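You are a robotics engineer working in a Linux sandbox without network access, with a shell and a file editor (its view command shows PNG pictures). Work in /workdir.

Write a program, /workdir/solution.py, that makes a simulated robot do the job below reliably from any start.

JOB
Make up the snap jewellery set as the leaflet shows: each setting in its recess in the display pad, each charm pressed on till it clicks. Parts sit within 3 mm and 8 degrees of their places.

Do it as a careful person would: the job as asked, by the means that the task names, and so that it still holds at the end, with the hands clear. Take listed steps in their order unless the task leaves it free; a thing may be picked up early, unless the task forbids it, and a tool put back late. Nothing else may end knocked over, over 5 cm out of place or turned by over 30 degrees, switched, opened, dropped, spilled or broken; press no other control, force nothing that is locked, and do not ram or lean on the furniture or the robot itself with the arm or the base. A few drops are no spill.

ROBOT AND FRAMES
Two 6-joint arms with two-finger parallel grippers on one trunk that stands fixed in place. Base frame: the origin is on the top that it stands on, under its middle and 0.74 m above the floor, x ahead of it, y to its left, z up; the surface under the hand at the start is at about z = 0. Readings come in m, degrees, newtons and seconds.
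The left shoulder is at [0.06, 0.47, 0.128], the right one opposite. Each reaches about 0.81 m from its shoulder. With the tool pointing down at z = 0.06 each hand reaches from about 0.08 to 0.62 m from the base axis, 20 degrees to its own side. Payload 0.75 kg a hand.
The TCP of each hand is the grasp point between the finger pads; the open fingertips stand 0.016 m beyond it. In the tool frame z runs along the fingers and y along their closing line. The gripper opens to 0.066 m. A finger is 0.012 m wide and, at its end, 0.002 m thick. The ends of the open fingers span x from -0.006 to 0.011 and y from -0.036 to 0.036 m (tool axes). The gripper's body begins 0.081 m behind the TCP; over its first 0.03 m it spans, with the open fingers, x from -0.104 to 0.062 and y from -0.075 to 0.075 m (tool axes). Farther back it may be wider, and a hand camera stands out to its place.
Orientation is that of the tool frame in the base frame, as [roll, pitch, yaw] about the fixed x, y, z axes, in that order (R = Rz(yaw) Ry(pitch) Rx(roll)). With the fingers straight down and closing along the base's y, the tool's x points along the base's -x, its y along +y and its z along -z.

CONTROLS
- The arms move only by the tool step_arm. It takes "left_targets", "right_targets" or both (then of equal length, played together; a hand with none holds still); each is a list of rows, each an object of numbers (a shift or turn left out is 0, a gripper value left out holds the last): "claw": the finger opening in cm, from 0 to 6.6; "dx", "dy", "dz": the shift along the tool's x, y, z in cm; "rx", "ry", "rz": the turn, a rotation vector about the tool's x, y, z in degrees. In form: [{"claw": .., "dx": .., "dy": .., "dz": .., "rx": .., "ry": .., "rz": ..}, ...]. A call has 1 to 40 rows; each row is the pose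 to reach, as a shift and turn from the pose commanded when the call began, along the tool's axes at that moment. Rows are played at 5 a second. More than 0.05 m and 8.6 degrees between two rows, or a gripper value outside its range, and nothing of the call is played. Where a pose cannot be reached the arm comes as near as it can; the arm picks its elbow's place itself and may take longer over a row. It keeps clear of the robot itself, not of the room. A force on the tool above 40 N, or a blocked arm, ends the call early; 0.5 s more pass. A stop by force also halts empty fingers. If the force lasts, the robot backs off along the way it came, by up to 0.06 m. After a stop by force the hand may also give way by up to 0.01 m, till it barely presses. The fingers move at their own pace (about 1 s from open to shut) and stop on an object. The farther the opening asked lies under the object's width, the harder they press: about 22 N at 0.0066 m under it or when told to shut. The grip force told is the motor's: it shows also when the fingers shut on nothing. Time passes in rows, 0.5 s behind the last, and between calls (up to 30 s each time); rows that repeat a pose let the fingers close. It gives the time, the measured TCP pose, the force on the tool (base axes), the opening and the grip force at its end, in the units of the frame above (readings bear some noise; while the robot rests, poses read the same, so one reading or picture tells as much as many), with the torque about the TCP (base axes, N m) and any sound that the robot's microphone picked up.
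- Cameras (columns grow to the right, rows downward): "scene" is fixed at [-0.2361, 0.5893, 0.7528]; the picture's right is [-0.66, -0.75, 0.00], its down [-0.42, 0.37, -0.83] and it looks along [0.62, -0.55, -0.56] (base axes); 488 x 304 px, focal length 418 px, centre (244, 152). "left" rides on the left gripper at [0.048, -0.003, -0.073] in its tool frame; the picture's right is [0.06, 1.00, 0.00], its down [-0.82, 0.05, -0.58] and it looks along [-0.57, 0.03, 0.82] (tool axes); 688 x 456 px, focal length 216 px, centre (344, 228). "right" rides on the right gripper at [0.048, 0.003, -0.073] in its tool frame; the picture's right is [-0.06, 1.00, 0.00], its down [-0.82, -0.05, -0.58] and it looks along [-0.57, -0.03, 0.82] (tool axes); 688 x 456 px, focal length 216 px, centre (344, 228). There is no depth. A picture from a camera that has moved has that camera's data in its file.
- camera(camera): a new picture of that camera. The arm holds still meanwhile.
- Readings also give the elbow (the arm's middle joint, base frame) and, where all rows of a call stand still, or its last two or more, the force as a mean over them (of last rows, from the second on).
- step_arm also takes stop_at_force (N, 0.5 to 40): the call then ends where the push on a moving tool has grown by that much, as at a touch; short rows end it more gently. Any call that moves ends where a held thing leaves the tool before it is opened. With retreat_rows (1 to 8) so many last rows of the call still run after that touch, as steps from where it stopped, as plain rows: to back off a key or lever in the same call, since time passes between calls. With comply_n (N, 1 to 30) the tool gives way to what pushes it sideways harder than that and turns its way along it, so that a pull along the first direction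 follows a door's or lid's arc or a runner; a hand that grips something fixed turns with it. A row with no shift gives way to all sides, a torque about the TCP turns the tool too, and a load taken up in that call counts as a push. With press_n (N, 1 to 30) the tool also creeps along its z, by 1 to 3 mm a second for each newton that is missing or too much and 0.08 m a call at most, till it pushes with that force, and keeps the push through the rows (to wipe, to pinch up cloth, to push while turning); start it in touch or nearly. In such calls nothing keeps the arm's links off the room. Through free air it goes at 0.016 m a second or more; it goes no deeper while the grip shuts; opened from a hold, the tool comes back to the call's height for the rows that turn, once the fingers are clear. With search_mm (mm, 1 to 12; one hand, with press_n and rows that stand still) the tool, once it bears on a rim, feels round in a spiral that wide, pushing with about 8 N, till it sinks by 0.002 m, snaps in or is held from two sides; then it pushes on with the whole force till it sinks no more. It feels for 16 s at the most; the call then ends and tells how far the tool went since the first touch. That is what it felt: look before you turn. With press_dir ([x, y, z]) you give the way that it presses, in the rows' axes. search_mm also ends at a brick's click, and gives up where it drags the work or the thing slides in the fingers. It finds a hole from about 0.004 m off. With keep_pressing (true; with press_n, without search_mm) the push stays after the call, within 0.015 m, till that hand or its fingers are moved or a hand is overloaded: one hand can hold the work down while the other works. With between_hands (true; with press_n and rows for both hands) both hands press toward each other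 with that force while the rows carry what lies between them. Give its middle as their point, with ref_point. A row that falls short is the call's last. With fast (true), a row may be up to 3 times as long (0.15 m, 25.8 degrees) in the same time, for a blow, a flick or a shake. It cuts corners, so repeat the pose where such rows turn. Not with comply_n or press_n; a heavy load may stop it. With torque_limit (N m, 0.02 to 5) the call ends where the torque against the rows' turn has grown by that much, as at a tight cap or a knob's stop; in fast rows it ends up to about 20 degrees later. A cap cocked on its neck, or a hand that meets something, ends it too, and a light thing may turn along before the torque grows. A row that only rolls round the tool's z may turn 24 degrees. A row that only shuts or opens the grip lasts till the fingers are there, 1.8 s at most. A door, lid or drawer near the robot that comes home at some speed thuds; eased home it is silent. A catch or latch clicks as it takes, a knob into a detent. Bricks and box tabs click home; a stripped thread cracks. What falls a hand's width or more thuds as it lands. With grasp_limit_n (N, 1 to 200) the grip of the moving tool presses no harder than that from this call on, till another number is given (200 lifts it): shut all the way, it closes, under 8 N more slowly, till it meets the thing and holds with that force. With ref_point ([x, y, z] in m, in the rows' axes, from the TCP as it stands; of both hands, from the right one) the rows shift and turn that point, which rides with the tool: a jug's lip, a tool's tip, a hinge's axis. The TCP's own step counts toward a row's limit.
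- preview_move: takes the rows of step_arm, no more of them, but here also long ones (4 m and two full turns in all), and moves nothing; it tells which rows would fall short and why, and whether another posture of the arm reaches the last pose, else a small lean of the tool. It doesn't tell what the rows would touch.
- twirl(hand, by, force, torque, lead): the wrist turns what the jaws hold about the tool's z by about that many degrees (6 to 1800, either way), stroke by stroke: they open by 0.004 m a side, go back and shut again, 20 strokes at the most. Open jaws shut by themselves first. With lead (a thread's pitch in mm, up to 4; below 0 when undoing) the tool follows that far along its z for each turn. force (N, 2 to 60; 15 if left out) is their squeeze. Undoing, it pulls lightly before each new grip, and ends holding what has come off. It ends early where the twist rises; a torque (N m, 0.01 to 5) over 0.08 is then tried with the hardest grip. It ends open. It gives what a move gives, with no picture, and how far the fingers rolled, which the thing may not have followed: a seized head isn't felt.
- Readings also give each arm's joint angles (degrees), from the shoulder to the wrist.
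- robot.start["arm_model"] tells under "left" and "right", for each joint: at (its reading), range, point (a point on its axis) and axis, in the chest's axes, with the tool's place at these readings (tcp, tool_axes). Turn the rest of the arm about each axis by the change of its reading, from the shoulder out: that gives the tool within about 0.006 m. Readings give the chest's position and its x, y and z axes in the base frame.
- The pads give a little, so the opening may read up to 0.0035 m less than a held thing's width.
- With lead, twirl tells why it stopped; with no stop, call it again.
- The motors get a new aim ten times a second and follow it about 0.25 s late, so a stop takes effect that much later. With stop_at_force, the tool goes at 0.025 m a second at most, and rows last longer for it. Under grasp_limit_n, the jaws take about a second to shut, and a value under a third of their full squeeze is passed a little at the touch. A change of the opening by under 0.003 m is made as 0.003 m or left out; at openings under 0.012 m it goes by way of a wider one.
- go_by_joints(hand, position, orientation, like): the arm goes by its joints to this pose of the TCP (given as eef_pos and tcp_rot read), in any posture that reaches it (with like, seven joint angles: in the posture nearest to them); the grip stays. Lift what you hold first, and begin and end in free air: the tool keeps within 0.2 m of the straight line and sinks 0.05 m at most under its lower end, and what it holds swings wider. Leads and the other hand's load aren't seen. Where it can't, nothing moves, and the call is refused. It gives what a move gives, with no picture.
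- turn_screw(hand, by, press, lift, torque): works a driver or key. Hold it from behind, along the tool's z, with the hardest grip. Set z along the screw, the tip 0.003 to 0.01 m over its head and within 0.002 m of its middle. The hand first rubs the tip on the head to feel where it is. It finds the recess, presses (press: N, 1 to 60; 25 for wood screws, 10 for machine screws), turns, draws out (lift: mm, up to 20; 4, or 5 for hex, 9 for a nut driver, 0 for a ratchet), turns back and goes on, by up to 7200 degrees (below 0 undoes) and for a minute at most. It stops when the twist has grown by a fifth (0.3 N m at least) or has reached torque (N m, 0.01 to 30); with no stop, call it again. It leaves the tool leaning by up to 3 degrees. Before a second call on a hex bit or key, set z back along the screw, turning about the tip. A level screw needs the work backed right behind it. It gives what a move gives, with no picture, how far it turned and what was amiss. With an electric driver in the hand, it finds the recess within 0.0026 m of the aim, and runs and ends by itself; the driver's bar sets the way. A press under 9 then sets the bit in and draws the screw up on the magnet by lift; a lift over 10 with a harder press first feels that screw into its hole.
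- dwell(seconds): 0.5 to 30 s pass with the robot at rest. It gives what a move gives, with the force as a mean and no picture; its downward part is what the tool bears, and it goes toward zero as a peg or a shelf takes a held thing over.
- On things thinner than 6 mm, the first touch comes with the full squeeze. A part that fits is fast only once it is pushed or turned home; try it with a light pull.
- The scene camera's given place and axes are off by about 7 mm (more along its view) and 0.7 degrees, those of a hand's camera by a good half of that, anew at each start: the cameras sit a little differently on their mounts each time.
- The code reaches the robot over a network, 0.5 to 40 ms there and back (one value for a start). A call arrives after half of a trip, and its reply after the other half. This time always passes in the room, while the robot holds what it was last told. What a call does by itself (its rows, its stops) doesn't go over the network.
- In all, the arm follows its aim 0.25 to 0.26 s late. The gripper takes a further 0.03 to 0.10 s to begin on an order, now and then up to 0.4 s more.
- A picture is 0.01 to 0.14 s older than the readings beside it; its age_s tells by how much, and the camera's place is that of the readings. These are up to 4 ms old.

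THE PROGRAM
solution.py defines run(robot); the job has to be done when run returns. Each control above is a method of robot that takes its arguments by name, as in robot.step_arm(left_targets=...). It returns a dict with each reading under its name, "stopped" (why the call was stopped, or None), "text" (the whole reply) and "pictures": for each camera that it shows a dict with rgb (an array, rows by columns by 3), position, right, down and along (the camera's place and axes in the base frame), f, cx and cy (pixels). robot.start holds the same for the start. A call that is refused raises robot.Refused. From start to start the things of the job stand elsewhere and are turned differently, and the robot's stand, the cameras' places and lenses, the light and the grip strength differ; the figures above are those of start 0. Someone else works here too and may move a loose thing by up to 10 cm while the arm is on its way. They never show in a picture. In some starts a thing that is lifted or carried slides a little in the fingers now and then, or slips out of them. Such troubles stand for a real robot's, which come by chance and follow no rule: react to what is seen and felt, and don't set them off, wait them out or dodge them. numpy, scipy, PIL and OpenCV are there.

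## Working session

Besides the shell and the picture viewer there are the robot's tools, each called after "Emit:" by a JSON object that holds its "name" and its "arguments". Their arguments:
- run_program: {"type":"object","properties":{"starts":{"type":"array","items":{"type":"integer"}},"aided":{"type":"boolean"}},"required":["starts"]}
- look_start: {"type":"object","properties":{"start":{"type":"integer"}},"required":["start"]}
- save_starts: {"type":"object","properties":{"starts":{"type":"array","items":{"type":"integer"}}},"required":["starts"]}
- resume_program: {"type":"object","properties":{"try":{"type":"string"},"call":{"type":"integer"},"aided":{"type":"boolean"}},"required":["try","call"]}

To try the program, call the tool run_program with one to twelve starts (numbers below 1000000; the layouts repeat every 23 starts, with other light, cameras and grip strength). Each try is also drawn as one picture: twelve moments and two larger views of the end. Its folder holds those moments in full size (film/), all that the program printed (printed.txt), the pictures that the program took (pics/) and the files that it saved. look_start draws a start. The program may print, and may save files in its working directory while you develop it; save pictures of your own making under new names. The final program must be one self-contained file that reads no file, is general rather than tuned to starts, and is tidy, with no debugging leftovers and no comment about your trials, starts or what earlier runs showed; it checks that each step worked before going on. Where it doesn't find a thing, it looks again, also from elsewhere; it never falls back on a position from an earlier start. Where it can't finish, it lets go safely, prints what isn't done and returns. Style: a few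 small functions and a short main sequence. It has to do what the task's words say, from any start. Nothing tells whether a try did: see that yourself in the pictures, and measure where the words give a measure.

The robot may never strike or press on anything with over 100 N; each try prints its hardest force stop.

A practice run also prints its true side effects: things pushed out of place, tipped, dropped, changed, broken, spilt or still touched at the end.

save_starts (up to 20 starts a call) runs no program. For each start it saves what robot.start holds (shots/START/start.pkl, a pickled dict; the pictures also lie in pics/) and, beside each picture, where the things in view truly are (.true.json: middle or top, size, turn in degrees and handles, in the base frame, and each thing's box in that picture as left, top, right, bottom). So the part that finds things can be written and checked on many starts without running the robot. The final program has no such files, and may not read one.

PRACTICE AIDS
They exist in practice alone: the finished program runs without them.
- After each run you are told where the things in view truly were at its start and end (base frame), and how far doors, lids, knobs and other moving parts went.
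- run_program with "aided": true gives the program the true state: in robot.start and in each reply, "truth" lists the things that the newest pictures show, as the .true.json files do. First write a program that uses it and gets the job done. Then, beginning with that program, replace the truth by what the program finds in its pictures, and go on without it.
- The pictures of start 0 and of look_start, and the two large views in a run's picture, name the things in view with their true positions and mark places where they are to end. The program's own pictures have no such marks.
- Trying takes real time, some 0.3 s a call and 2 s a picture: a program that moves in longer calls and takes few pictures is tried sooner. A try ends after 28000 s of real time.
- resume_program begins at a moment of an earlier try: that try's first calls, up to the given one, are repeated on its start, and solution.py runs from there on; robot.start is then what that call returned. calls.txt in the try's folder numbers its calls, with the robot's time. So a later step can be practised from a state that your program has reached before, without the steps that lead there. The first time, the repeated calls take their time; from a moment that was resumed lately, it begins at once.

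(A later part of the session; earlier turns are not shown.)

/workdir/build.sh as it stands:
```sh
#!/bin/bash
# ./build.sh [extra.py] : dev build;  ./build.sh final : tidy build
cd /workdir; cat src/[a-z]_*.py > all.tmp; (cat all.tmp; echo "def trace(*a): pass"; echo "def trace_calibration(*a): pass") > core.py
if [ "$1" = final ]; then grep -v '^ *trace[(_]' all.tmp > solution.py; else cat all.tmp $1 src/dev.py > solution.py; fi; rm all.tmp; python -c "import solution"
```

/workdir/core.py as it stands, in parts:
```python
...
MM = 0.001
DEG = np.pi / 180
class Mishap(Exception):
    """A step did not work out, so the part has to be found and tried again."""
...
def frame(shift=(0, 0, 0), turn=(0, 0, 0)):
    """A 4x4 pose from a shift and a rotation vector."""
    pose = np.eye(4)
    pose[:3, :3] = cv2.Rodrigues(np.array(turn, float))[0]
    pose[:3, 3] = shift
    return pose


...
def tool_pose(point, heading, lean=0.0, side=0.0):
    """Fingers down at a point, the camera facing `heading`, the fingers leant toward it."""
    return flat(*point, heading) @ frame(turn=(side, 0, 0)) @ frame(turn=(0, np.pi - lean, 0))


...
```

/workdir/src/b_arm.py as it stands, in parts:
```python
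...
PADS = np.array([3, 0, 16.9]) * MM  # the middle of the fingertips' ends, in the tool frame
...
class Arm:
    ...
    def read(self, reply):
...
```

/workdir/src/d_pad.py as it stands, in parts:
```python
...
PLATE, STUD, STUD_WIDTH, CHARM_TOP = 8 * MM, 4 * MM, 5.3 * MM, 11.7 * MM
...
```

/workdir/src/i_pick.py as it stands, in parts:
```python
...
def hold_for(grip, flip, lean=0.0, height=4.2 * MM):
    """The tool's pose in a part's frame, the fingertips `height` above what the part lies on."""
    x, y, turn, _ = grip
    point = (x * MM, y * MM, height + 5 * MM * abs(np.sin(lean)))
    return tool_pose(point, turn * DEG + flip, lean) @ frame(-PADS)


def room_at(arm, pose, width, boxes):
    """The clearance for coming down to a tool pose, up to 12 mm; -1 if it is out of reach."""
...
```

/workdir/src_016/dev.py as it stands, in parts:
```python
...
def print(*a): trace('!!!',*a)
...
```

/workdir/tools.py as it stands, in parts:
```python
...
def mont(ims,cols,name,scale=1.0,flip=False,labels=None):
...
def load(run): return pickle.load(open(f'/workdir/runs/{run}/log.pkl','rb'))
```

```bash
cd /workdir && cat src/dev.py exp_drop.py exp_flip.py d.sh look.py; cat dev.py; cat t57.py t58.py
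```

```text
# ---- dev wrapper
import pickle, traceback, time
class Logged:
    def __init__(s, robot):
        s.r=robot; s.start=robot.start; s.Refused=robot.Refused; s.log=[('start',None,robot.start)]
    def __getattr__(s,name):
        f=getattr(s.r,name)
        def g(**k):
            r=f(**k); s.log.append((name,k,r)); return r
        return g
    def note(s,tag,data): s.log.append(('note',tag,data))
_look=Arm.look
def _logged_look(self):
    import sys
    v=_look(self); f=sys._getframe(1); tag=f.f_code.co_name
    if tag=='look_from': tag=f.f_back.f_code.co_name
    self.robot.note(tag,(v.q,v.width,self.errors.copy())); return v
Arm.look=_logged_look
_run=run
_print=print; printed=[]; CUR=[]
def trace(*a):
    l=' '.join(map(str,a)); printed.append((sum(x[0]!="note" for x in CUR[0].log)-1 if CUR else 0,l))
    if not CUR: _print(l)
def print(*a): trace('!!!',*a)
def trace_calibration(arm,pad): arm.robot.note('calib',(arm.errors,pad))
def run(robot):
    R=Logged(robot); t=time.time(); CUR.append(R)
    try: _run(R)
    except Exception: print(traceback.format_exc()[-600:])
    open('detail.txt','w').write(''.join(f'[{n}] {l}\n' for n,l in printed))
    for n,l in printed:
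        if l.startswith('!!!'): _print(n,l[4:].replace('the move was stopped: stopped in ','').replace('; the commanded pose is now the measured one',''))
    _print('real',round(time.time()-t),'cpu',round(time.process_time()),'calls',len(R.log))
    pickle.dump(R.log,open('log.pkl','wb'))
Arm.landing_miss=lambda s,p:(s.tcp(s.landing(p[:3,3])*(0,1,0,0,0,0)+s.q*(1,0,1,1,1,1))-p)[:3,3]


_travel=travel; DROPS=[0,0]
def travel(arm,bench,goal,claw=None):
    t=arm.load
    if t is not None and t.kind in DYES and goal is not None and arm.side=='right' and norm(arm.tcp(goal)[:2,3]-arm.tcp()[:2,3])>0.1:
        DROPS[0]+=1
        if DROPS[0]%2==1 and DROPS[1]<8:
            DROPS[1]+=1; share=np.random.default_rng(DROPS[0]+int(arm.q[0]*100)%50).uniform(0.2,0.9)
            _travel(arm,bench,arm.q+(goal-arm.q)*share*0.6+np.array([0,-0.05,0,0,0,0]))
            aims=list(np.linspace(arm.aim,arm.aim+(goal-arm.q)*0.3*share,5)[1:]); rows=arm.rows(aims)
            for r in rows['right_targets']: r['claw']=2.4
            arm.read(arm.robot.step_arm(**rows)); arm.aim=aims[-1]; arm.grip(0)
            arm.lose_aim('DROPPED')
    _travel(arm,bench,goal,claw)


def resumed(robot):
    import pickle
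    st,(errors,pad)=pickle.load(open('/workdir/state10.pkl','rb'))
    now=robot.start; robot.start=st
    arms=Arm(robot,'right'),Arm(robot,'left'); arms[0].errors=errors; arms[0].calibrated=True
    robot.note('calib',(errors,pad))
    for a in arms: a.read(now)
    return arms,Bench(pad,arms),pad@inverse(flat(0.375,-0.188,FELT))
def tru(robot,name='white'):
    T=[l[2] for l in robot.log if l[0]=='camera'][-1]['truth']
    return [t for t in T if name in t['name'] and t['centre'][2]<0.02 and t['centre'][1]<-0.3]
def run(robot):
    arms,bench,W=resumed(robot); arm=arms[0]
    def show(tag):
        arm.look(); T=[l[2] for l in robot.log if l[0]=='camera'][-1]['truth']
        print(tag,(apply(arm.tcp(),PADS)/MM).round(1),arm.push,arm.width,[(t['centre'],t['tilt'],t['foot_top_z']) for t in T if 'white' in t['name'] and t['centre'][1]<-0.3])
    p=apply(W,(0.383,-0.394,0.005)); p[2]=0
    head=np.arctan2(*(p-apply(arm.base(),arm.pivots[1]))[1::-1])-80*DEG
    P=flat(*p,head)
    hold=hold_for((0,0,0,18),0,50*DEG,2*MM)
    travel(arm,bench,arm.solve(raised(P@hold,0.04)),claw=OPEN); show('hover')
    goal=P@hold
    arm.line_up(goal,0.016,1.0*MM,claw=0.03); arm.land(goal[:3,3],1.0*MM); show('down')
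    arm.grip(0); show('grip')
    pose=lambda x,z,l: P@tool_pose((x,0,z),0,l*DEG)@frame(-PADS)
    arm.move(*[arm.solve(pose(0,0.03,l)) for l in (50,30,10,-10,-25,-38)],pace=0.015); show('turned')
    goal=pose(0,0.008,-38)
    arm.line_up(goal,0.016,2*MM); arm.lower(goal[:3,3],push=3*MM); show('touch')
    for x in (5,10,15,20,25,30):
        arm.move(arm.solve(pose(x*MM,0.003,-38))); show(f'drag{x}')
    arm.grip(0.03); show('open')
    arm.move(arm.solve(pose(0.03,0.05,-20))); show('up')
#!/bin/bash
# d.sh RUN START FROM TO [grep -v pattern]
awk -v a=$3 -v b=$4 '{n=substr($1,2)+0} n>=a&&n<=b' runs/$1_start$2/detail.txt | grep -v "${5:-zzz}" | sed 's/  */ /g;s/\[ /[/g' | awk '{if($1==p){$1="";printf ";%s",$0}else{p=$1;printf " %s",$0}}'; echo; echo
# look.py RUN:call,call ... [crop]  -> v/a.png
from dev import *
import sys
ims=[];lab=[]
for a in sys.argv[1:]:
    run,calls=a.split(':'); L=[l for l in load(run) if l[0]!='note']
    for c in calls.split(','):
        i=int(c)
        while L[i][0]!='camera': i-=1
        p=L[i][2]['pictures'][L[i][1]['camera']]['rgb']; ims.append(np.asarray(p)[20:330,164:524]); lab.append(f"{run[9:]}:{i} {L[i][1]['camera']}")
    del L
mont(ims,4,'a',0.9,labels=lab)
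from tools import *
from core import *
import core,time
class Fake: pass
_vi=View.__init__
def _vi2(s,arm,p): s.rgb=np.float32(p['rgb']); _vi(s,arm,p)
View.__init__=_vi2
def replay(run,side='right'):
    """calibrated views of a logged survey run"""
    L=load(run); r=Fake(); r.start=L[0][2]; A=Arm(r,side)
    A.errors,pad=[l[2] for l in L if l[1]=='calib'][0]
    V=[];truth={}
    for i,(n,k,x) in enumerate(L):
        if n!='note':
            for t in x.get('truth',[]): truth[(t['name'],tuple(t['centre']))]=t
        if n=='camera':
            A.q,A.width=L[i+1][2]; v=View(A,x['pictures'][side]); v.tag=L[i+1][1]; V.append(v)
    W=pad@inverse(flat(*true_pad(truth.values(),pad),FELT,0))
    return A,pad,V,list(truth.values()),W
def mosaic(V,grid):
    s=0;ws=1e-9
    for v in V:
        d=grid-v.pose[:3,3]; w=v.sees(grid)*(-d[...,2]/norm(d))**6/norm(d)**2
        s=s+w[...,None]*sample(v.rgb,v.project(grid)); ws=ws+w
    return (s/ws[...,None]).astype(np.uint8)

def true_pad(T,pad):
    off={'display pad':(0,0),'moulding base plate':(0,.562),'mould box leaflet':(.264,.562),'jewellery leaflet':(.264,0)}
    for k,o in off.items():
        for t in T:
            if t['name']==k:
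                if abs(t['yaw']+90)>0.5: print('YAW',t)
                return np.array(t['centre'][:2])-o
    g=np.round((pad[:2,3]-(.375,-.188))/.05)*.05+(.375,-.188); print('guessed pad',g); return g
def part_pose(t,W):
    off,back={'hair':(0,45),'long':(90,30),'heart':(-90,13.5),'drop':(90,6.5)}.get(t['name'].split()[0],(0,0))
    return W@flat(*t['centre'][:2],t['centre'][2]-0.006 if t['centre'][2]>0.0065 else 0,(t['yaw']+off)*DEG)@flat(-back*MM,0)
KIND={'hair slide':'slide','long pendant':'pendant','heart brooch':'heart','drop earring':'earring'}
def patch(v,P,lo,hi,step,z,im=None):
    return sample(v.rgb if im is None else im,v.project(apply(P,table_grid(lo,hi,step,z))))
def replay005(run):
    import json
    L=load(run); r=Fake(); r.start=L[0][2]; A=Arm(r,'right'); V=[]; model=pad_model(LEAFLET); S=[]; pad=flat(.375,-.188,FELT)
    for i,l in enumerate(L[1:]):
        A.read(l[2]); p=l[3]['pictures']['right']; A.q=A.unchain(camera_pose(p)@inverse(A.mount),A.q); v=View(A,p); v.tag='x'; V.append(v)
        if i==0 or 7<=i<28:
            P,n,sh=find_pad(v,model,pad) if i==0 else refine([v],model,pad,[0.03]*3+[0.1]*3,(14,9,6,4,2))
            if sh>.7: S.append((v,v.edges(model,P,2))); fit_errors(A,S,pad)
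    for v in V: v.place()
    return A,pad,V[7:],json.load(open(f'shots/{run[9:]}/pics/000_scene.true.json'))['things'],np.eye(4)
def views(run):
    """all views of a logged run (3-tuple notes), with the truth shown in each"""
    L=load(run); r=Fake(); r.start=L[0][2]; V=[]; call=0
    for i,(n,k,x) in enumerate(L):
        if n not in('note','start'): call+=1
        if n=='camera':
            A=Arm(r,k['camera']); A.q,A.width,A.errors=L[i+1][2]; v=View(A,x['pictures'][k['camera']]); v.tag=L[i+1][1]; v.truth=x.get('truth',[]); v.call=call; V.append(v)
    pad=[l[2] for l in L if l[1]=='calib'][0][1]
    T=[t for v in V for t in v.truth]
    W=pad@inverse(flat(*true_pad(T,pad),FELT,0)) if T else None
    return V,pad,W
def overlay(v,P,kind,size=60,scale=5,gamma=0.7,found=True):
    c=v.project(apply(P,SETTINGS.get(kind,CHARM).points).mean(0)).round().astype(int)
    im=cv2.getRectSubPix(v.rgb,(2*size+1,2*size+1),tuple(map(float,c)))
    im=cv2.resize((255*(im/255)**gamma).astype(np.uint8),None,fx=scale,fy=scale,interpolation=cv2.INTER_CUBIC)
    def dot(p,col):
        for q in p: cv2.circle(im,tuple(((q-c+size+0.5)*scale-0.5).round().astype(int)),1,col,-1)
    if kind in SETTINGS:
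        m=setting_model(kind); pts=m(apply(inverse(P),v.pose[:3,3]))[0]; dot(v.project(apply(P,pts)),(255,0,0))
        if found: dot(v.edges(m,P,3)[1],(0,255,0))
    else:
        dot(v.project(apply(P,CHARM.points*0.5+(0,0,CHARM_TOP))),(255,0,0)); dot(v.project(apply(P,CHARM.points+(0,0,0.005))),(0,255,0))
    return im
class FakeArm:
    def __init__(s,d): s.d=d; s.q=d['q']; s.width=d['width']; s.side=d['side']; s.load=None
    def tcp(s,q=None): return s.d['tcp']
    def eye(s): return inverse(s.d['tcp'])@s.d['pose']
def mkview(d):
    v=View(FakeArm(d),dict(rgb=cv2.imdecode(d['rgb'],1),f=d['f'],cx=d['centre'][0]+.5,cy=d['centre'][1]+.5)); v.d=d; v.name=f"{d['run'][1:3]}s{d['run'][9:]}c{d['call']}"; return v
def cases(kinds=SETTINGS):
    """(view, kind, true pose, state)"""
    for d in pickle.load(open('data.pkl','rb')):
        v=None
        for t in d['truth']:
            k=KIND.get(t['name'])
            if k in kinds:
                P=part_pose(t,d['W']); z=t['centre'][2]
                if z<0.0065: P[2,3]=0
                if 0.02<z<0.0225 : P[2,3]=0.015
                l=apply(inverse(d['tcp']),apply(P,SETTINGS[k].points.mean(0)))
                if abs(l[1])<0.015 and abs(l[0])<0.045 and l[2]<0.11:
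                    v=v or mkview(d); yield v,k,P,t,('grip' if l[2]<0.03 and z<0.03 else 'air' if l[2]<0.04 else 'pad' if z>0.015 else 'bench')
def aims(run,side='right'):
    """per step_arm call: (index, q before, list of aims, q after, reply)"""
    LL=load(run); L=[l for l in LL if l[0]!='note']; r0=Fake(); r0.start=L[0][2]; A=Arm(r0,side); A.errors=[l[2] for l in LL if l[1]=='calib'][0][0]; aim=A.aim; out=[]
    for i,(n,k,r) in enumerate(L):
        if n=='go_by_joints' and k['hand']==side: aim=np.radians(k['like'])[JOINTS]; A.read(r)
        if n=='step_arm' and side+'_targets' in k:
            P=A.chain(aim)[0]; As=[]; a=aim
            for w in k[side+'_targets']:
                a=A.unchain(P@frame(np.array([w['dx'],w['dy'],w['dz']])/100,np.radians([w['rx'],w['ry'],w['rz']])),a); As.append(a)
            q0=A.q; A.read(r); out.append((i,q0,np.array([aim]+As),A.q,r)); aim=a
    return A,out
def overlay(v,P,kind,size=60,scale=3,gamma=0.7):
    sh=SETTINGS.get(kind,CHARM); c=v.project(apply(P,sh.points).mean(0)).round().astype(int)
    im=cv2.getRectSubPix(v.rgb,(2*size+1,2*size+1),tuple(map(float,c)))
    im=cv2.resize((255*(im/255)**gamma).astype(np.uint8),None,fx=scale,fy=scale,interpolation=cv2.INTER_CUBIC)
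    pts=contours(sh)[0] if kind in SETTINGS else np.vstack([CHARM.points*0.5+(0,0,CHARM_TOP),CHARM.points+(0,0,0.005)])
    for q in v.project(apply(P,pts)): cv2.circle(im,tuple(((q-c+size+0.5)*scale-0.5).round().astype(int)),1,(255,0,0),-1)
    return im
def piv(k,P): return P@frame(SETTINGS[k].points.mean(0)+(0,0,PLATE))
from dev import *
import itertools
def both(*o): return tuple(np.vstack(c) for c in zip(*o))
FALLEN={"upturned":Shape(*both(CHARM[:2],hull((0.01,0,3.4),(0,0,3.4))),[],CHARM.grips),
        "on edge":Shape(*hull((3,6.5,2.5),(-3,6.5,2.5),(-3,-6.5,2.5),(3,-6.5,2.5)),[],[(0,0,0,18)])}
D=pickle.load(open('fallen.pkl','rb'))
for run,g in itertools.groupby(D,key=lambda d:d['run']):
    g=list(g); W=g[0]['W']; pad=g[0]['pad']
    T=list({(t['name'],tuple(t['centre'])):t for d in g for t in d['truth'] if 'snap charm' in t['name']}.values())
    def name(p):
        t=min(T,key=lambda t:norm((apply(W,t['centre'])-p)[:2])); e=norm((apply(W,t['centre'])-p)[:2])
        return f"{t['name'][:2]}{t['tilt']}/{e/MM:.0f}" if e<0.012 else f'-({p[0]:.2f},{p[1]:.2f})'
    U=[mkview(d) for d in g if d['tag']=='resurvey'][:11]
    r=Fake(); r.start=pickle.load(open('shots/0/start.pkl','rb')); b=Bench(pad,[Arm(r,'right'),Arm(r,'left')])
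    if run[:3]=='016':
        for step in STEPS[:14]:
            th=Thing(step.kind,b.pad@raised(LEAFLET[step.recess].place,-RECESS_DEPTH)@(flat(step.stud[0]*MM,step.stud[1]*MM,PLATE) if step.stud else np.eye(4))); b.done[step]=th
    b.sight_leaflet(U[3])
    low,high=b.floor[:2,3]-0.4,b.floor[:2,3]+(0.3,0.4)
    b.scan(U,low,high); step=1.4*MM
    grid=b.surface(table_grid(low,high,step,0))
    free=distances(grid+(0,0,5*MM),b.furniture+[t.box() for t in b.loose+b.mounted()])>2*MM
    dirs=fuse(U,grid+(0,0,PLATE),edge_directions).astype(np.float32)*free[...,None]
    print(run,'odd',[(t['name'][:2],t['tilt']) for t in T if t['tilt']>10],'loose',[name(t.pose[:3,3]) for t in b.loose if t.shape is CHARM and '0/' not in name(t.pose[:3,3])[2:4]])
    sc=np.maximum(match_outline(dirs,CHARM,step)[0],match_outline(dirs,FALLEN['on edge'],step)[0])*free
    print('  ',' '.join(f'{name(grid[i])}:{sc[i]:.2f}' for i in peaks(sc,0.1,11)))
    for d in g:
        if d['tag']!='close': continue
        v=mkview(d); p=apply(v.tcp,(0.03,0,0.07)); step=0.7*MM
        grid=table_grid(p[:2]-0.03,p[:2]+0.03,step,0)
        dirs=fuse([v],grid+(0,0,0.011),edge_directions).astype(np.float32); o=''
        for k,s in FALLEN.items():
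            sc,yaw=match_outline(dirs,s,step); i=np.unravel_index(sc.argmax(),sc.shape); o+=f' {name(grid[i])} {sc[i]:.2f}'
        print('  |',o,end='')
    print()
from dev import *
import sys
for a in sys.argv[1:]:
    run,calls,name=a.split(':'); L=[l for l in load(run) if l[0]!='note']
    for c in map(int,calls.split(',')):
        r=L[c][2]; print(run[4:],c,L[c][0],r.get('right_grip_width'),r.get('left_grip_width'),[(t['centre'],t['tilt'],t['yaw']) for t in r.get('truth',[]) if name in t['name'] and not 0.0285<t['centre'][2]<0.03])
    del L
```

```bash
cd /workdir && ls runs | tail -12; ./d.sh 020 7 0 400 "land\|fit" | cut -c1-3500; cat t51.py; cat tools.py
```

```text
019_start10
019_start12
019_start14
019_start5
020_start12
020_start13
020_start14
020_start15
020_start2
020_start3
020_start4
020_start7
 [3] leaflet 0.67 [0.534 -0.18 ] 0.0 [21] calib right 9 0.19 [43] found slide [0.555 0.072 0. ] 0.95; found pendant [0.399 -0.021 0. ] 0.91; found heart [0.301 0.016 0. ] 0.77; found earring [0.16 0.089 0. ] 0.86; found earring [0.125 -0.027 0. ] 0.78; found pink [0.221 -0.458 0. ] 0.47; found pink [0.328 -0.462 0. ] 0.44; found pink [0.484 -0.21 0. ] 0.38; found white [0.288 -0.341 0. ] 0.26; found white [0.415 -0.471 0. ] 0.22; found white [0.59 -0.467 0. ] 0.15; found blue [0.354 -0.369 0. ] 0.38; found blue [0.306 -0.38 0. ] 0.32; found green [0.237 -0.301 0. ] 0.32; found green [0.165 -0.154 0. ] 0.25; found yellow [0.404 -0.331 0. ] 0.47; found yellow [0.458 -0.344 0. ] 0.35; slide left False 22 5 [0.555 0.072 0. ] [59] calib left 7 0.11 [71] !!! slide into its recess: the fingers did not close on it [77] leaflet 0.56 [0.531 -0.18 ] 0.0 [81] found slide [0.557 0.072 0. ] 0.93; slide left False 30 5 [0.557 0.072 0. ] [99] !!! slide into its recess: the fingers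 did not close on it [105] leaflet 0.56 [0.531 -0.18 ] 0.0 [109] found slide [0.557 0.073 0. ] 0.92; slide left False 30 5 [0.557 0.073 0. ] [125] !!! slide into its recess: the fingers did not close on it [131] leaflet 0.56 [0.531 -0.18 ] 0.0 [135] found slide [0.558 0.073 0. ] 0.92 [157] found slide [0.555 0.069 0. ] 0.88; found pendant [0.399 -0.021 0. ] 0.92; found heart [0.3 0.016 0. ] 0.84; found earring [0.159 0.089 0. ] 0.87; found earring [0.123 -0.028 0. ] 0.85; found pink [0.22 -0.459 0. ] 0.54; found pink [0.328 -0.462 0. ] 0.44; found pink [0.485 -0.21 0. ] 0.41; found white [0.288 -0.341 0. ] 0.25; found white [0.415 -0.471 0. ] 0.24; found white [0.589 -0.467 0. ] 0.24; found blue [0.354 -0.369 0. ] 0.27; found blue [0.306 -0.38 0. ] 0.26; found green [0.167 -0.154 0. ] 0.26; found green [0.238 -0.302 0. ] 0.16; found yellow [0.458 -0.344 0. ] 0.27; found yellow [0.404 -0.331 0. ] 0.23; slide left False 30 5 [0.555 0.069 0. ] [170] !!! slide into its recess: the fingers did not close on it [176] leaflet 0.57 [0.531 -0.18 ] 0.0 [180] found slide [0.559 0.072 0. ] 0.9; slide left False 22 5 [0.559 0.072 0. ] [192] !!! slide into its recess: the fingers did not close on it [198] leaflet 0.56 [0.531 -0.18 ] 0.0 [202] found slide [0.562 0.071 0. ] 0.87 [224] found slide [0.559 0.067 0. ] 0.95; found pendant [0.4 -0.021 0. ] 0.9; found heart [0.3 0.016 0. ] 0.92; found earring [0.124 -0.028 0. ] 0.82; found earring [0.158 0.09 0. ] 0.74; found pink [0.22 -0.458 0. ] 0.48; found pink [0.327 -0.462 0. ] 0.42; found pink [0.485 -0.21 0. ] 0.42; found white [0.415 -0.472 0. ] 0.3; found white [0.589 -0.467 0. ] 0.24; found white [0.288 -0.341 0. ] 0.2; found blue [0.354 -0.369 0. ] 0.25; found blue [0.306 -0.38 0. ] 0.22; found green [0.236 -0.302 0. ] 0.29; found green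 [0.166 -0.155 0. ] 0.26; found yellow [0.458 -0.344 0. ] 0.22; found yellow [0.404 -0.331 0. ] 0.19; slide left False 38 5 [0.559 0.067 0. ] [237] !!! slide into its recess: the fingers did not close on it [243] leaflet 0.56 [0.531 -0.18 ] 0.0 [247] found slide [0.561 0.07 0. ] 0.77; slide left False 30 5 [0.561 0.07 0. ] [261] !!! slide into its recess: the fingers did not close on it; !!! Giving up: 7 attempts were in vain [265] !!! Not done: slide into its recess; pendant into its recess; heart into its recess; earring into its recess; earring into its recess; pink charm on the slide; white charm on the slide; blue charm on the slide; pink charm on the slide; pink charm on the pendant; white charm on th

from dev import *
import json,glob,sys
PAD={4:(0.275,-0.188),8:(0.275,-0.238),11:(0.325,-0.238)}
LEAF={3:(0.493,-0.083,3.4),14:(0.565,-0.252,0.7),12:(0.543,-0.206,3.4)}
def setup(s):
    r=Fake(); r.start=pickle.load(open(f'shots/{s}/start.pkl','rb')); arms=Arm(r,'right'),Arm(r,'left')
    T={}
    for f in glob.glob(f'shots/{s}/pics/*.true.json'):
        for t in json.load(open(f))['things']: T[(t['name'],tuple(t['centre']))]=t
    b=Bench(flat(*PAD.get(s,(0.375,-0.188)),FELT),arms)
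    l=LEAF.get(s); b.furniture[0]=((flat(l[0],l[1],0,l[2]*DEG) if l else b.floor@flat(0.16,0))@BOARD[0],BOARD[1])
    for t in T.values():
        k=KIND.get(t['name']) or ('snap charm' in t['name'] and t['name'].split()[0])
        if k: b.loose.append(Thing(k,level(part_pose(t,np.eye(4)),0)))
    return arms,b
if __name__=='__main__':
  for s in map(int,sys.argv[1:]):
    arms,b=setup(s); out=[]; t0=time.time()
    for step in STEPS:
        rec=LEAFLET[step.recess]; target=None if step.stud else b.pad@rec.place
        things=[t for t in b.loose if t.kind==step.kind]
        if not things: continue
        th=min(things,key=lambda t:norm((t.pose-b.pad)[:2,3])); o=''
        try:
            for i in range(4):
                p=plan_grip(arms,b,th,target); room=room_at(p.arm,th.pose@p.hold,p.width+SPARE,b.boxes(but=[th]))
                if not p.direct or room<0.005: o+=f"{p.arm.side[0]}{round(np.arccos(-p.hold[2,2])/DEG)}{'S' if p.width<0.01 else ''}{'D' if p.direct else ''}/{room/MM:.0f} "
                if p.direct: break
                b.loose.remove(th); th.held,th.width=inverse(p.hold),p.width; p.arm.load=th; th.pose=staging_place(p.arm,arms[0],b); p.arm.load=None; b.loose.append(th)
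        except Mishap as e: o+='!!!'+str(e)
        if o: out.append(f'{step.kind}:{o}')
        if th in b.loose: b.loose.remove(th)
        th.pose=b.pad@raised(rec.place,-RECESS_DEPTH)@(flat(step.stud[0]*MM,step.stud[1]*MM,PLATE) if step.stud else np.eye(4)); b.done[step]=th
    print(s,round(time.time()-t0),' '.join(out),flush=True)
import pickle,cv2,numpy as np
np.set_printoptions(precision=4,suppress=True,linewidth=200)
def mont(ims,cols,name,scale=1.0,flip=False,labels=None):
    ims=[np.ascontiguousarray(i[::-1,::-1]) if flip else i.copy() for i in ims]
    ims=[cv2.cvtColor(i,cv2.COLOR_GRAY2RGB) if i.ndim==2 else i for i in ims]
    if scale!=1: ims=[cv2.resize(i,None,fx=scale,fy=scale,interpolation=cv2.INTER_AREA if scale<1 else cv2.INTER_CUBIC) for i in ims]
    h=max(i.shape[0] for i in ims); w=max(i.shape[1] for i in ims)
    ims=[cv2.copyMakeBorder(i,0,h-i.shape[0],0,w-i.shape[1],cv2.BORDER_CONSTANT) for i in ims]
    if labels is not None:
        for i,l in zip(ims,labels): cv2.putText(i,str(l),(3,14),0,0.45,(255,0,0),1,cv2.LINE_AA)
    while len(ims)%cols: ims.append(np.zeros_like(ims[0]))
    m=np.vstack([np.hstack(ims[i:i+cols]) for i in range(0,len(ims),cols)])
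    cv2.imwrite(f'/workdir/v/{name}.png',m[...,::-1])
def load(run): return pickle.load(open(f'/workdir/runs/{run}/log.pkl','rb'))
```

```bash
cd /workdir && ls runs/020_start7 runs/020_start7/film; python - <<'E'
import json
for t in json.load(open('shots/7/pics/000_scene.true.json'))['things']:
    print(t['name'],t['centre'],t.get('size'),t.get('yaw'))
E
```

```text
runs/020_start7:
calls.txt
detail.txt
film
film.png
log.pkl
pics
printed.txt
solution.py

runs/020_start7/film:
00_0s.png
01_20s.png
02_47s.png
03_93s.png
04_115s.png
05_150s.png
06_209s.png
07_250s.png
08_296s.png
09_369s.png
10_501s.png
11_586s.png
hair slide [0.604, 0.088, 0.006] [0.118, 0.028, 0.012] 31.0
long pendant [0.437, -0.015, 0.006] [0.029, 0.089, 0.012] -64.0
heart brooch [0.324, 0.012, 0.006] [0.058, 0.056, 0.012] 105.0
drop earring [0.175, 0.08, 0.006] [0.026, 0.039, 0.012] -112.0
drop earring [0.129, -0.031, 0.006] [0.026, 0.039, 0.012] 55.0
pink snap charm [0.495, -0.218, 0.006] [0.018, 0.018, 0.011] 111.0
white snap charm [0.597, -0.474, 0.006] [0.018, 0.018, 0.011] 151.0
blue snap charm [0.362, -0.376, 0.006] [0.018, 0.018, 0.011] -123.0
pink snap charm [0.228, -0.465, 0.006] [0.018, 0.018, 0.011] -115.0
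green snap charm [0.175, -0.161, 0.006] [0.018, 0.018, 0.011] -105.0
white snap charm [0.296, -0.347, 0.006] [0.018, 0.018, 0.011] -74.0
pink snap charm [0.336, -0.468, 0.006] [0.018, 0.018, 0.011] -157.0
blue snap charm [0.315, -0.387, 0.006] [0.018, 0.018, 0.011] -76.0
green snap charm [0.246, -0.308, 0.006] [0.018, 0.018, 0.011] -45.0
white snap charm [0.423, -0.478, 0.006] [0.018, 0.018, 0.011] 58.0
yellow snap charm [0.467, -0.35, 0.006] [0.018, 0.018, 0.011] 43.0
```

```bash
cd /workdir && python - <<'E'
from dev import *
L=[l for l in load('020_start7') if l[0]!='note']
ims=[]
for c in (62,63):
    i=c
    while L[i][0]!='camera': i+=1
    print(i); ims.append(np.asarray(L[i][2]['pictures'][L[i][1]['camera']]['rgb']))
ims=[ims[0],np.asarray(L[0][2]['pictures']['scene']['rgb'])]
mont(ims,2,'a',1.0)
E
```

```text
77
77
```

View /workdir/v/a.png

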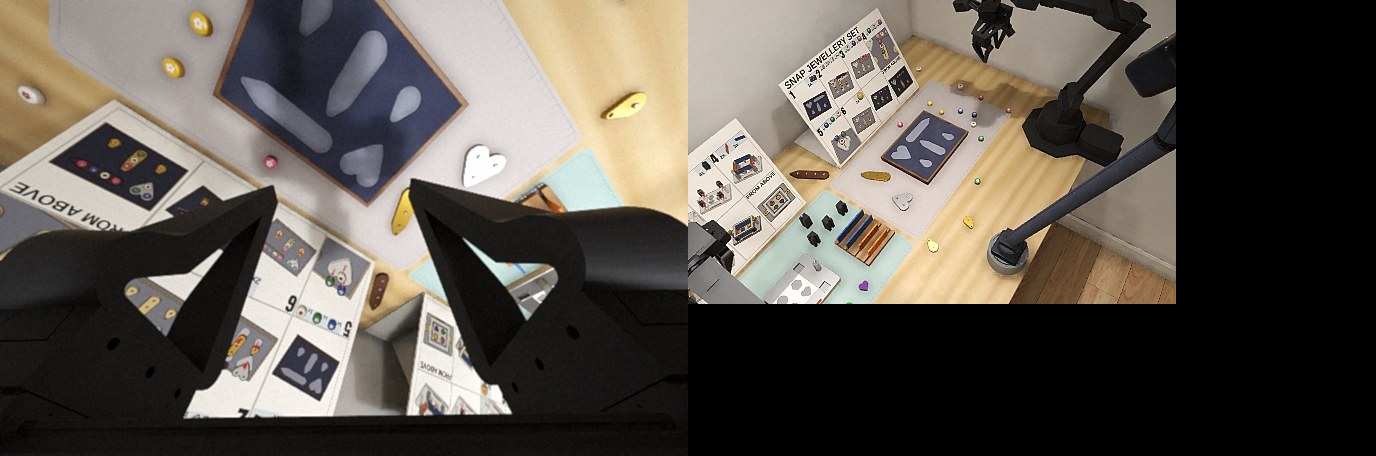

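```bash
cd /workdir && cp -r src src_020 && python - <<'E'
import re
p='src/i_pick.py'; s=open(p).read()
s=s.replace('''    """The tool's pose in a part's frame, the fingertips `height` above what the part lies on."""
    x, y, turn, _ = grip
    point = (x * MM, y * MM, height + 5 * MM * abs(np.sin(lean)))
    return tool_pose(point, turn * DEG + flip, lean) @ frame(-PADS)
''','''    """The tool's pose in a part's frame, the fingertips `height` above what the part lies on."""
    x, y, turn, width = grip
    # A stud is too short for the middle of leant fingertips, so it goes by their low corner.
    corner = np.clip(lean / (5 * DEG), -4, 4) * MM * (width * MM <= STUD_WIDTH)
    point = (x * MM, y * MM, height + (5 * MM - abs(corner)) * abs(np.sin(lean)))
    return tool_pose(point, turn * DEG + flip, lean) @ frame(-PADS - (corner, 0, 0))
''')
open(p,'w').write(s)
E
./build.sh; ls -la runs/020_start*/log.pkl; ./d.sh 020 2 0 120 "fit" | cut -c1-2500; ./d.sh 020 7 60 100
```

```text
-rw-r--r-- 1 agent agent 267149691 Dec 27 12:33 runs/020_start12/log.pkl
-rw-r--r-- 1 agent agent 236263532 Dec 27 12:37 runs/020_start13/log.pkl
-rw-r--r-- 1 agent agent 147871901 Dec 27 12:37 runs/020_start14/log.pkl
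-rw-r--r-- 1 agent agent 183038470 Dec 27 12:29 runs/020_start15/log.pkl
-rw-r--r-- 1 agent agent 247070132 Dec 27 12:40 runs/020_start2/log.pkl
-rw-r--r-- 1 agent agent 461451391 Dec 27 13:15 runs/020_start3/log.pkl
-rw-r--r-- 1 agent agent 215550508 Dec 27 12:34 runs/020_start4/log.pkl
-rw-r--r-- 1 agent agent  74110280 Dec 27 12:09 runs/020_start7/log.pkl
 [5] leaflet 0.57 [0.548 -0.177] -1.4 [23] calib right 9 0.15 [45] found slide [0.577 0.073 0. ] 0.91; found pendant [0.14 -0.102 0. ] 0.83; found heart [0.401 0.006 0. ] 0.79; found earring [0.499 -0.24 0. ] 0.9; found earring [0.477 0.153 0. ] 0.81; found pink [0.236 -0.256 0. ] 0.5; found pink [0.296 -0.355 0. ] 0.42; found pink [0.493 -0.092 0. ] 0.33; found white [0.351 -0.348 0. ] 0.38; found white [0.449 -0.45 0. ] 0.29; found white [0.25 -0.11 0. ] 0.16; found blue [0.439 -0.333 0. ] 0.39; found blue [0.509 -0.539 0. ] 0.38; found green [0.476 -0.359 0. ] 0.32; found green [0.257 -0.021 0. ] 0.28; found yellow [0.171 -0.228 0. ] 0.45; found yellow [0.177 -0.331 0. ] 0.38; slide left False 14 26 [0.577 0.073 0. ] [60] calib left 7 0.13 [64] land 0.0 -1.8 1.6 [66] land -1.1 -2.0 0.5 [68] land -2.3 -1.8 0.2 [70] land -3.4 0.6 1.6 [73] grip -1.1 [-2.5 -0. 1.7] [76] held [-0. 0. 0.3] [-0. -0. 0.] [81] slide right True 0 27 [0.316 -0.018 0. ] [87] land 0.0 -1.3 1.6 [89] land -0.8 -0.3 -0.4 [92] grip -1.0 [-1.3 -0.3 -0.9] [95] held [0.1 0. -0.3] [0. 0.3 0. ]; pad 128 0.67 [-0.3 -0.7] [97] above [-0.2 -0.1 0. ] roll 121 [98] down [0.1 -0.2 1.1] 3.8 [99] wiggled [0. 0.7 0.1] 1.9 [104] pad 233 0.94 [0.1 0.8]; seated 1.1 [-0.8 -0.6 -0.2] 0.2; pendant right True 0 27 [0.14 -0.102 0. ] [108] land 0.0 0.0 0.4 [111] grip -0.8 [-0.9 -0.2 0.3] [114] held [0. 0.1 -0.7] [-0. -0. 0.]; pad 224 0.83 [0.2 0. ]

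 [61] fit 1.78 1.45 1.0 [65] land 0.0 1.0 2.3 [67] land 0.6 1.0 3.3 [69] land 1.3 1.1 2.9 [71] !!! slide into its recess: the fingers did not close on it [77] leaflet 0.56 [0.531 -0.18 ] 0.0 [81] fit 1.51 1.23 1.0; found slide [0.557 0.072 0. ] 0.93; slide left False 30 5 [0.557 0.072 0. ] [84] fit 1.72 1.26 1.0 [87] land 0.0 1.8 2.4 [89] land 1.1 1.5 3.3 [91] land 2.0 1.6 3.0 [93] land 2.9 1.5 4.8 [95] land 3.0 1.4 5.0 [97] land 3.0 1.4 5.3 [99] !!! slide into its recess: the fingers did not close on it
```

```bash
cd /workdir && cat > exp_first.py <<'E'


_carry_out=carry_out
def carry_out(arms,bench,step):
    if len(bench.done)>=1: raise Mishap('STOP')
    _carry_out(arms,bench,step)
def describe(step): return step.kind[0]
E
./build.sh exp_first.py
```

```text
(no output)
```

Emit:
{"name": "run_program", "arguments": {"starts": [7,30,53], "aided": true}}

```text
start 7: the program ran to its end; ended at 264 s after 143 calls; force stops 0; side effects: none; picture: runs/021_start7/film.png
truly, at the start (base frame, m): hair slide middle [0.604, 0.088, 0.006], turned 31.0 degrees; long pendant middle [0.437, -0.015, 0.006], turned -64.0 degrees; heart brooch middle [0.324, 0.012, 0.006], turned 105.0 degrees; drop earring middle [0.175, 0.08, 0.006], turned -112.0 degrees; drop earring middle [0.129, -0.031, 0.006], turned 55.0 degrees; pink snap charm middle [0.495, -0.218, 0.006], turned 111.0 degrees; white snap charm middle [0.597, -0.474, 0.006], turned 151.0 degrees; blue snap charm middle [0.362, -0.376, 0.006], turned -123.0 degrees; pink snap charm middle [0.228, -0.465, 0.006], turned -115.0 degrees; green snap charm middle [0.175, -0.161, 0.006], turned -105.0 degrees; white snap charm middle [0.296, -0.347, 0.006], turned -74.0 degrees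; pink snap charm middle [0.336, -0.468, 0.006], turned -157.0 degrees; blue snap charm middle [0.315, -0.387, 0.006], turned -76.0 degrees; green snap charm middle [0.246, -0.308, 0.006], turned -45.0 degrees; white snap charm middle [0.423, -0.478, 0.006], turned 58.0 degrees; yellow snap charm middle [0.467, -0.35, 0.006], turned 43.0 degrees
truly, at the end (base frame, m): hair slide middle [0.428, -0.226, 0.021], turned -90.0 degrees; long pendant middle [0.437, -0.015, 0.006], turned -64.0 degrees; heart brooch middle [0.324, 0.012, 0.006], turned 105.0 degrees; drop earring middle [0.175, 0.08, 0.006], turned -112.0 degrees; drop earring middle [0.129, -0.031, 0.006], turned 55.0 degrees; pink snap charm middle [0.495, -0.218, 0.006], turned 111.0 degrees; white snap charm middle [0.597, -0.474, 0.006], turned 151.0 degrees; blue snap charm middle [0.362, -0.376, 0.006], turned -123.0 degrees; green snap charm middle [0.175, -0.161, 0.006], turned -105.0 degrees; white snap charm middle [0.296, -0.347, 0.006], turned -74.0 degrees; pink snap charm middle [0.336, -0.468, 0.006], turned -157.0 degrees; blue snap charm middle [0.315, -0.387, 0.006], turned -76.0 degrees; green snap charm middle [0.246, -0.308, 0.006], turned -45.0 degrees; white snap charm middle [0.423, -0.478, 0.006], turned 58.0 degrees; yellow snap charm middle [0.467, -0.35, 0.006], turned 43.0 degrees; yellow snap charm middle [0.412, -0.338, 0.006], turned 55.0 degrees
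89 s: the fingers did not close on it
142 Giving up: STOP
143 Not done: p; h; e; e; p; w; b; p; p; w; g; b; g; w; y; y
real 461 cpu 78 calls 196

start 30: the program ran to its end; ended at 192 s after 99 calls; force stops 0; side effects: none; picture: runs/021_start30/film.png
truly, at the start (base frame, m): hair slide middle [0.604, 0.088, 0.006], turned 31.0 degrees; long pendant middle [0.437, -0.015, 0.006], turned -64.0 degrees; heart brooch middle [0.324, 0.012, 0.006], turned 105.0 degrees; drop earring middle [0.175, 0.08, 0.006], turned -112.0 degrees; drop earring middle [0.129, -0.031, 0.006], turned 55.0 degrees; pink snap charm middle [0.495, -0.218, 0.006], turned 111.0 degrees; white snap charm middle [0.597, -0.474, 0.006], turned 151.0 degrees; blue snap charm middle [0.362, -0.376, 0.006], turned -123.0 degrees; pink snap charm middle [0.228, -0.465, 0.006], turned -115.0 degrees; green snap charm middle [0.175, -0.161, 0.006], turned -105.0 degrees; white snap charm middle [0.296, -0.347, 0.006], turned -74.0 degrees; pink snap charm middle [0.336, -0.468, 0.006], turned -157.0 degrees; blue snap charm middle [0.315, -0.387, 0.006], turned -76.0 degrees; green snap charm middle [0.246, -0.308, 0.006], turned -45.0 degrees; white snap charm middle [0.423, -0.478, 0.006], turned 58.0 degrees; yellow snap charm middle [0.467, -0.35, 0.006], turned 43.0 degrees
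truly, at the end (base frame, m): hair slide middle [0.426, -0.226, 0.021], turned -91.0 degrees; long pendant middle [0.437, -0.015, 0.006], turned -64.0 degrees; heart brooch middle [0.324, 0.012, 0.006], turned 105.0 degrees; drop earring middle [0.175, 0.08, 0.006], turned -112.0 degrees; drop earring middle [0.129, -0.031, 0.006], turned 55.0 degrees; pink snap charm middle [0.495, -0.218, 0.006], turned 111.0 degrees; white snap charm middle [0.597, -0.474, 0.006], turned 151.0 degrees; blue snap charm middle [0.362, -0.376, 0.006], turned -123.0 degrees; green snap charm middle [0.175, -0.161, 0.006], turned -105.0 degrees; white snap charm middle [0.296, -0.347, 0.006], turned -74.0 degrees; pink snap charm middle [0.336, -0.468, 0.006], turned -157.0 degrees; blue snap charm middle [0.315, -0.387, 0.006], turned -76.0 degrees; green snap charm middle [0.246, -0.308, 0.006], turned -45.0 degrees; white snap charm middle [0.423, -0.478, 0.006], turned 58.0 degrees; yellow snap charm middle [0.467, -0.35, 0.006], turned 43.0 degrees; yellow snap charm middle [0.412, -0.338, 0.006], turned 55.0 degrees
98 Giving up: STOP
99 Not done: p; h; e; e; p; w; b; p; p; w; g; b; g; w; y; y
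real 334 cpu 60 calls 136

start 53: the program ran to its end; ended at 243 s after 124 calls; force stops 0; side effects: none; picture: runs/021_start53/film.png
truly, at the start (base frame, m): hair slide middle [0.604, 0.088, 0.006], turned 31.0 degrees; long pendant middle [0.437, -0.015, 0.006], turned -64.0 degrees; heart brooch middle [0.324, 0.012, 0.006], turned 105.0 degrees; drop earring middle [0.175, 0.08, 0.006], turned -112.0 degrees; drop earring middle [0.129, -0.031, 0.006], turned 55.0 degrees; white snap charm middle [0.597, -0.474, 0.006], turned 151.0 degrees; blue snap charm middle [0.362, -0.376, 0.006], turned -123.0 degrees; pink snap charm middle [0.228, -0.465, 0.006], turned -115.0 degrees; green snap charm middle [0.175, -0.161, 0.006], turned -105.0 degrees; white snap charm middle [0.296, -0.347, 0.006], turned -74.0 degrees; pink snap charm middle [0.336, -0.468, 0.006], turned -157.0 degrees; blue snap charm middle [0.315, -0.387, 0.006], turned -76.0 degrees; green snap charm middle [0.246, -0.308, 0.006], turned -45.0 degrees; white snap charm middle [0.423, -0.478, 0.006], turned 58.0 degrees; yellow snap charm middle [0.467, -0.35, 0.006], turned 43.0 degrees; yellow snap charm middle [0.412, -0.338, 0.006], turned 55.0 degrees
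truly, at the end (base frame, m): hair slide middle [0.427, -0.225, 0.021], turned -90.0 degrees; long pendant middle [0.437, -0.015, 0.006], turned -64.0 degrees; heart brooch middle [0.324, 0.012, 0.006], turned 105.0 degrees; drop earring middle [0.175, 0.08, 0.006], turned -112.0 degrees; drop earring middle [0.129, -0.031, 0.006], turned 55.0 degrees; pink snap charm middle [0.495, -0.218, 0.006], turned 111.0 degrees; white snap charm middle [0.597, -0.474, 0.006], turned 151.0 degrees; blue snap charm middle [0.362, -0.376, 0.006], turned -123.0 degrees; pink snap charm middle [0.228, -0.465, 0.006], turned -115.0 degrees; green snap charm middle [0.175, -0.161, 0.006], turned -105.0 degrees; white snap charm middle [0.296, -0.347, 0.006], turned -74.0 degrees; pink snap charm middle [0.336, -0.468, 0.006], turned -157.0 degrees; blue snap charm middle [0.315, -0.387, 0.006], turned -76.0 degrees; green snap charm middle [0.246, -0.308, 0.006], turned -45.0 degrees; white snap charm middle [0.423, -0.478, 0.006], turned 58.0 degrees; yellow snap charm middle [0.467, -0.35, 0.006], turned 43.0 degrees
74 s: the fingers did not close on it
123 Giving up: STOP
124 Not done: p; h; e; e; p; w; b; p; p; w; g; b; g; w; y; y
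real 404 cpu 64 calls 165
```

```bash
cd /workdir && for s in 7 30 53; do ./d.sh 021 $s 44 130 "fit\|found [pwbgyhe]\|leaflet" | cut -c1-1500; done
```

```text
 [59] calib left 7 0.1 [65] land 0.0 2.3 2.7 [67] land 1.4 2.1 4.2 [69] land 2.6 1.9 4.2 [71] land 3.0 1.9 5.5 [74] grip -1.5 [-0.7 2.8 2.9] [77] held [-0.6 0. 0.8] [0. -2. 0.] [82] slide right True 0 27 [0.244 -0.022 0. ] [87] land 0.0 -0.2 0.0 [89] !!! s: the fingers did not close on it [122] found slide [0.256 -0.113 0. ] 0.87; slide right True 0 26 [0.256 -0.113 0. ] [126] land 0.0 -0.1 0.6 [129] grip -1.2 [1. -0.2 -0.1]

 [59] calib left 7 0.15 [64] land 0.0 0.6 1.9 [67] grip -1.3 [0.3 0.5 1. ] [70] held [-0.5 0. 0.6] [0. -1.9 0. ] [75] slide right True 0 27 [0.243 -0.016 0. ] [80] land 0.0 0.3 0.3 [83] grip -1.2 [0.9 0. -0. ] [86] held [0.1 -0. -0.5] [-0. 0.9 0. ]; pad 141 0.74 [-0.3 0.4] [91] above [0.1 0.2 -0. ] roll 123 [92] down [-0. -0.2 0.5] 3.1 [93] wiggled [-0.1 -0.3 0.6] 3.9 [98] pad 182 0.74 [0.2 0.3]; seated 1.2 [-0.3 -0.1 0.1] 0.1; !!! Giving up: STOP [99] !!! Not done: p; h; e; e; p; w; b; p; p; w; g; b; g; w; y; y

 [45] found slide [0.555 0.072 0. ] 0.95; slide left False 22 5 [0.555 0.072 0. ] [60] calib left 7 0.21 [66] land 0.0 1.3 0.5 [68] land 0.8 -4.8 -0.1 [70] land -2.1 -3.6 -0.9 [72] land -4.3 1.0 0.0 [74] !!! s: the fingers did not close on it [84] found slide [0.472 0.068 0. ] 0.94; slide right False 30 28 [0.472 0.068 0. ] [89] land 0.0 -0.4 0.4 [92] grip -1.3 [-0.5 -0.3 -0.5] [96] held [0.1 -0. 0.3] [0. 0.1 -0. ] [102] slide right True 0 27 [0.245 0.002 0. ] [106] land 0.0 -0.2 -0.2 [109] grip -1.3 [-2.2 0.1 -0.4] [112] held [1. 0. -1.1] [-0. 0.8 0. ]; pad 132 0.65 [-0.9 0.1] [116] above [0.2 -0.1 -0. ] roll 123 [117] down [-0. -0.3 1.1] 3.5 [118] wiggled [0.5 -0. 1. ] 4.1 [123]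 pad 219 0.87 [0.7 -0.3]; seated 1.3 [-0.2 -0.1 0.2] 0.3; !!! Giving up: STOP [124] !!! Not done: p; h; e; e; p; w; b; p; p; w; g; b; g; w; y; y
```

```bash
cd /workdir && ./build.sh; df -h /workdir | tail -1
```

```text
/dev/vda        252G  9.3G   72G  12% /
```

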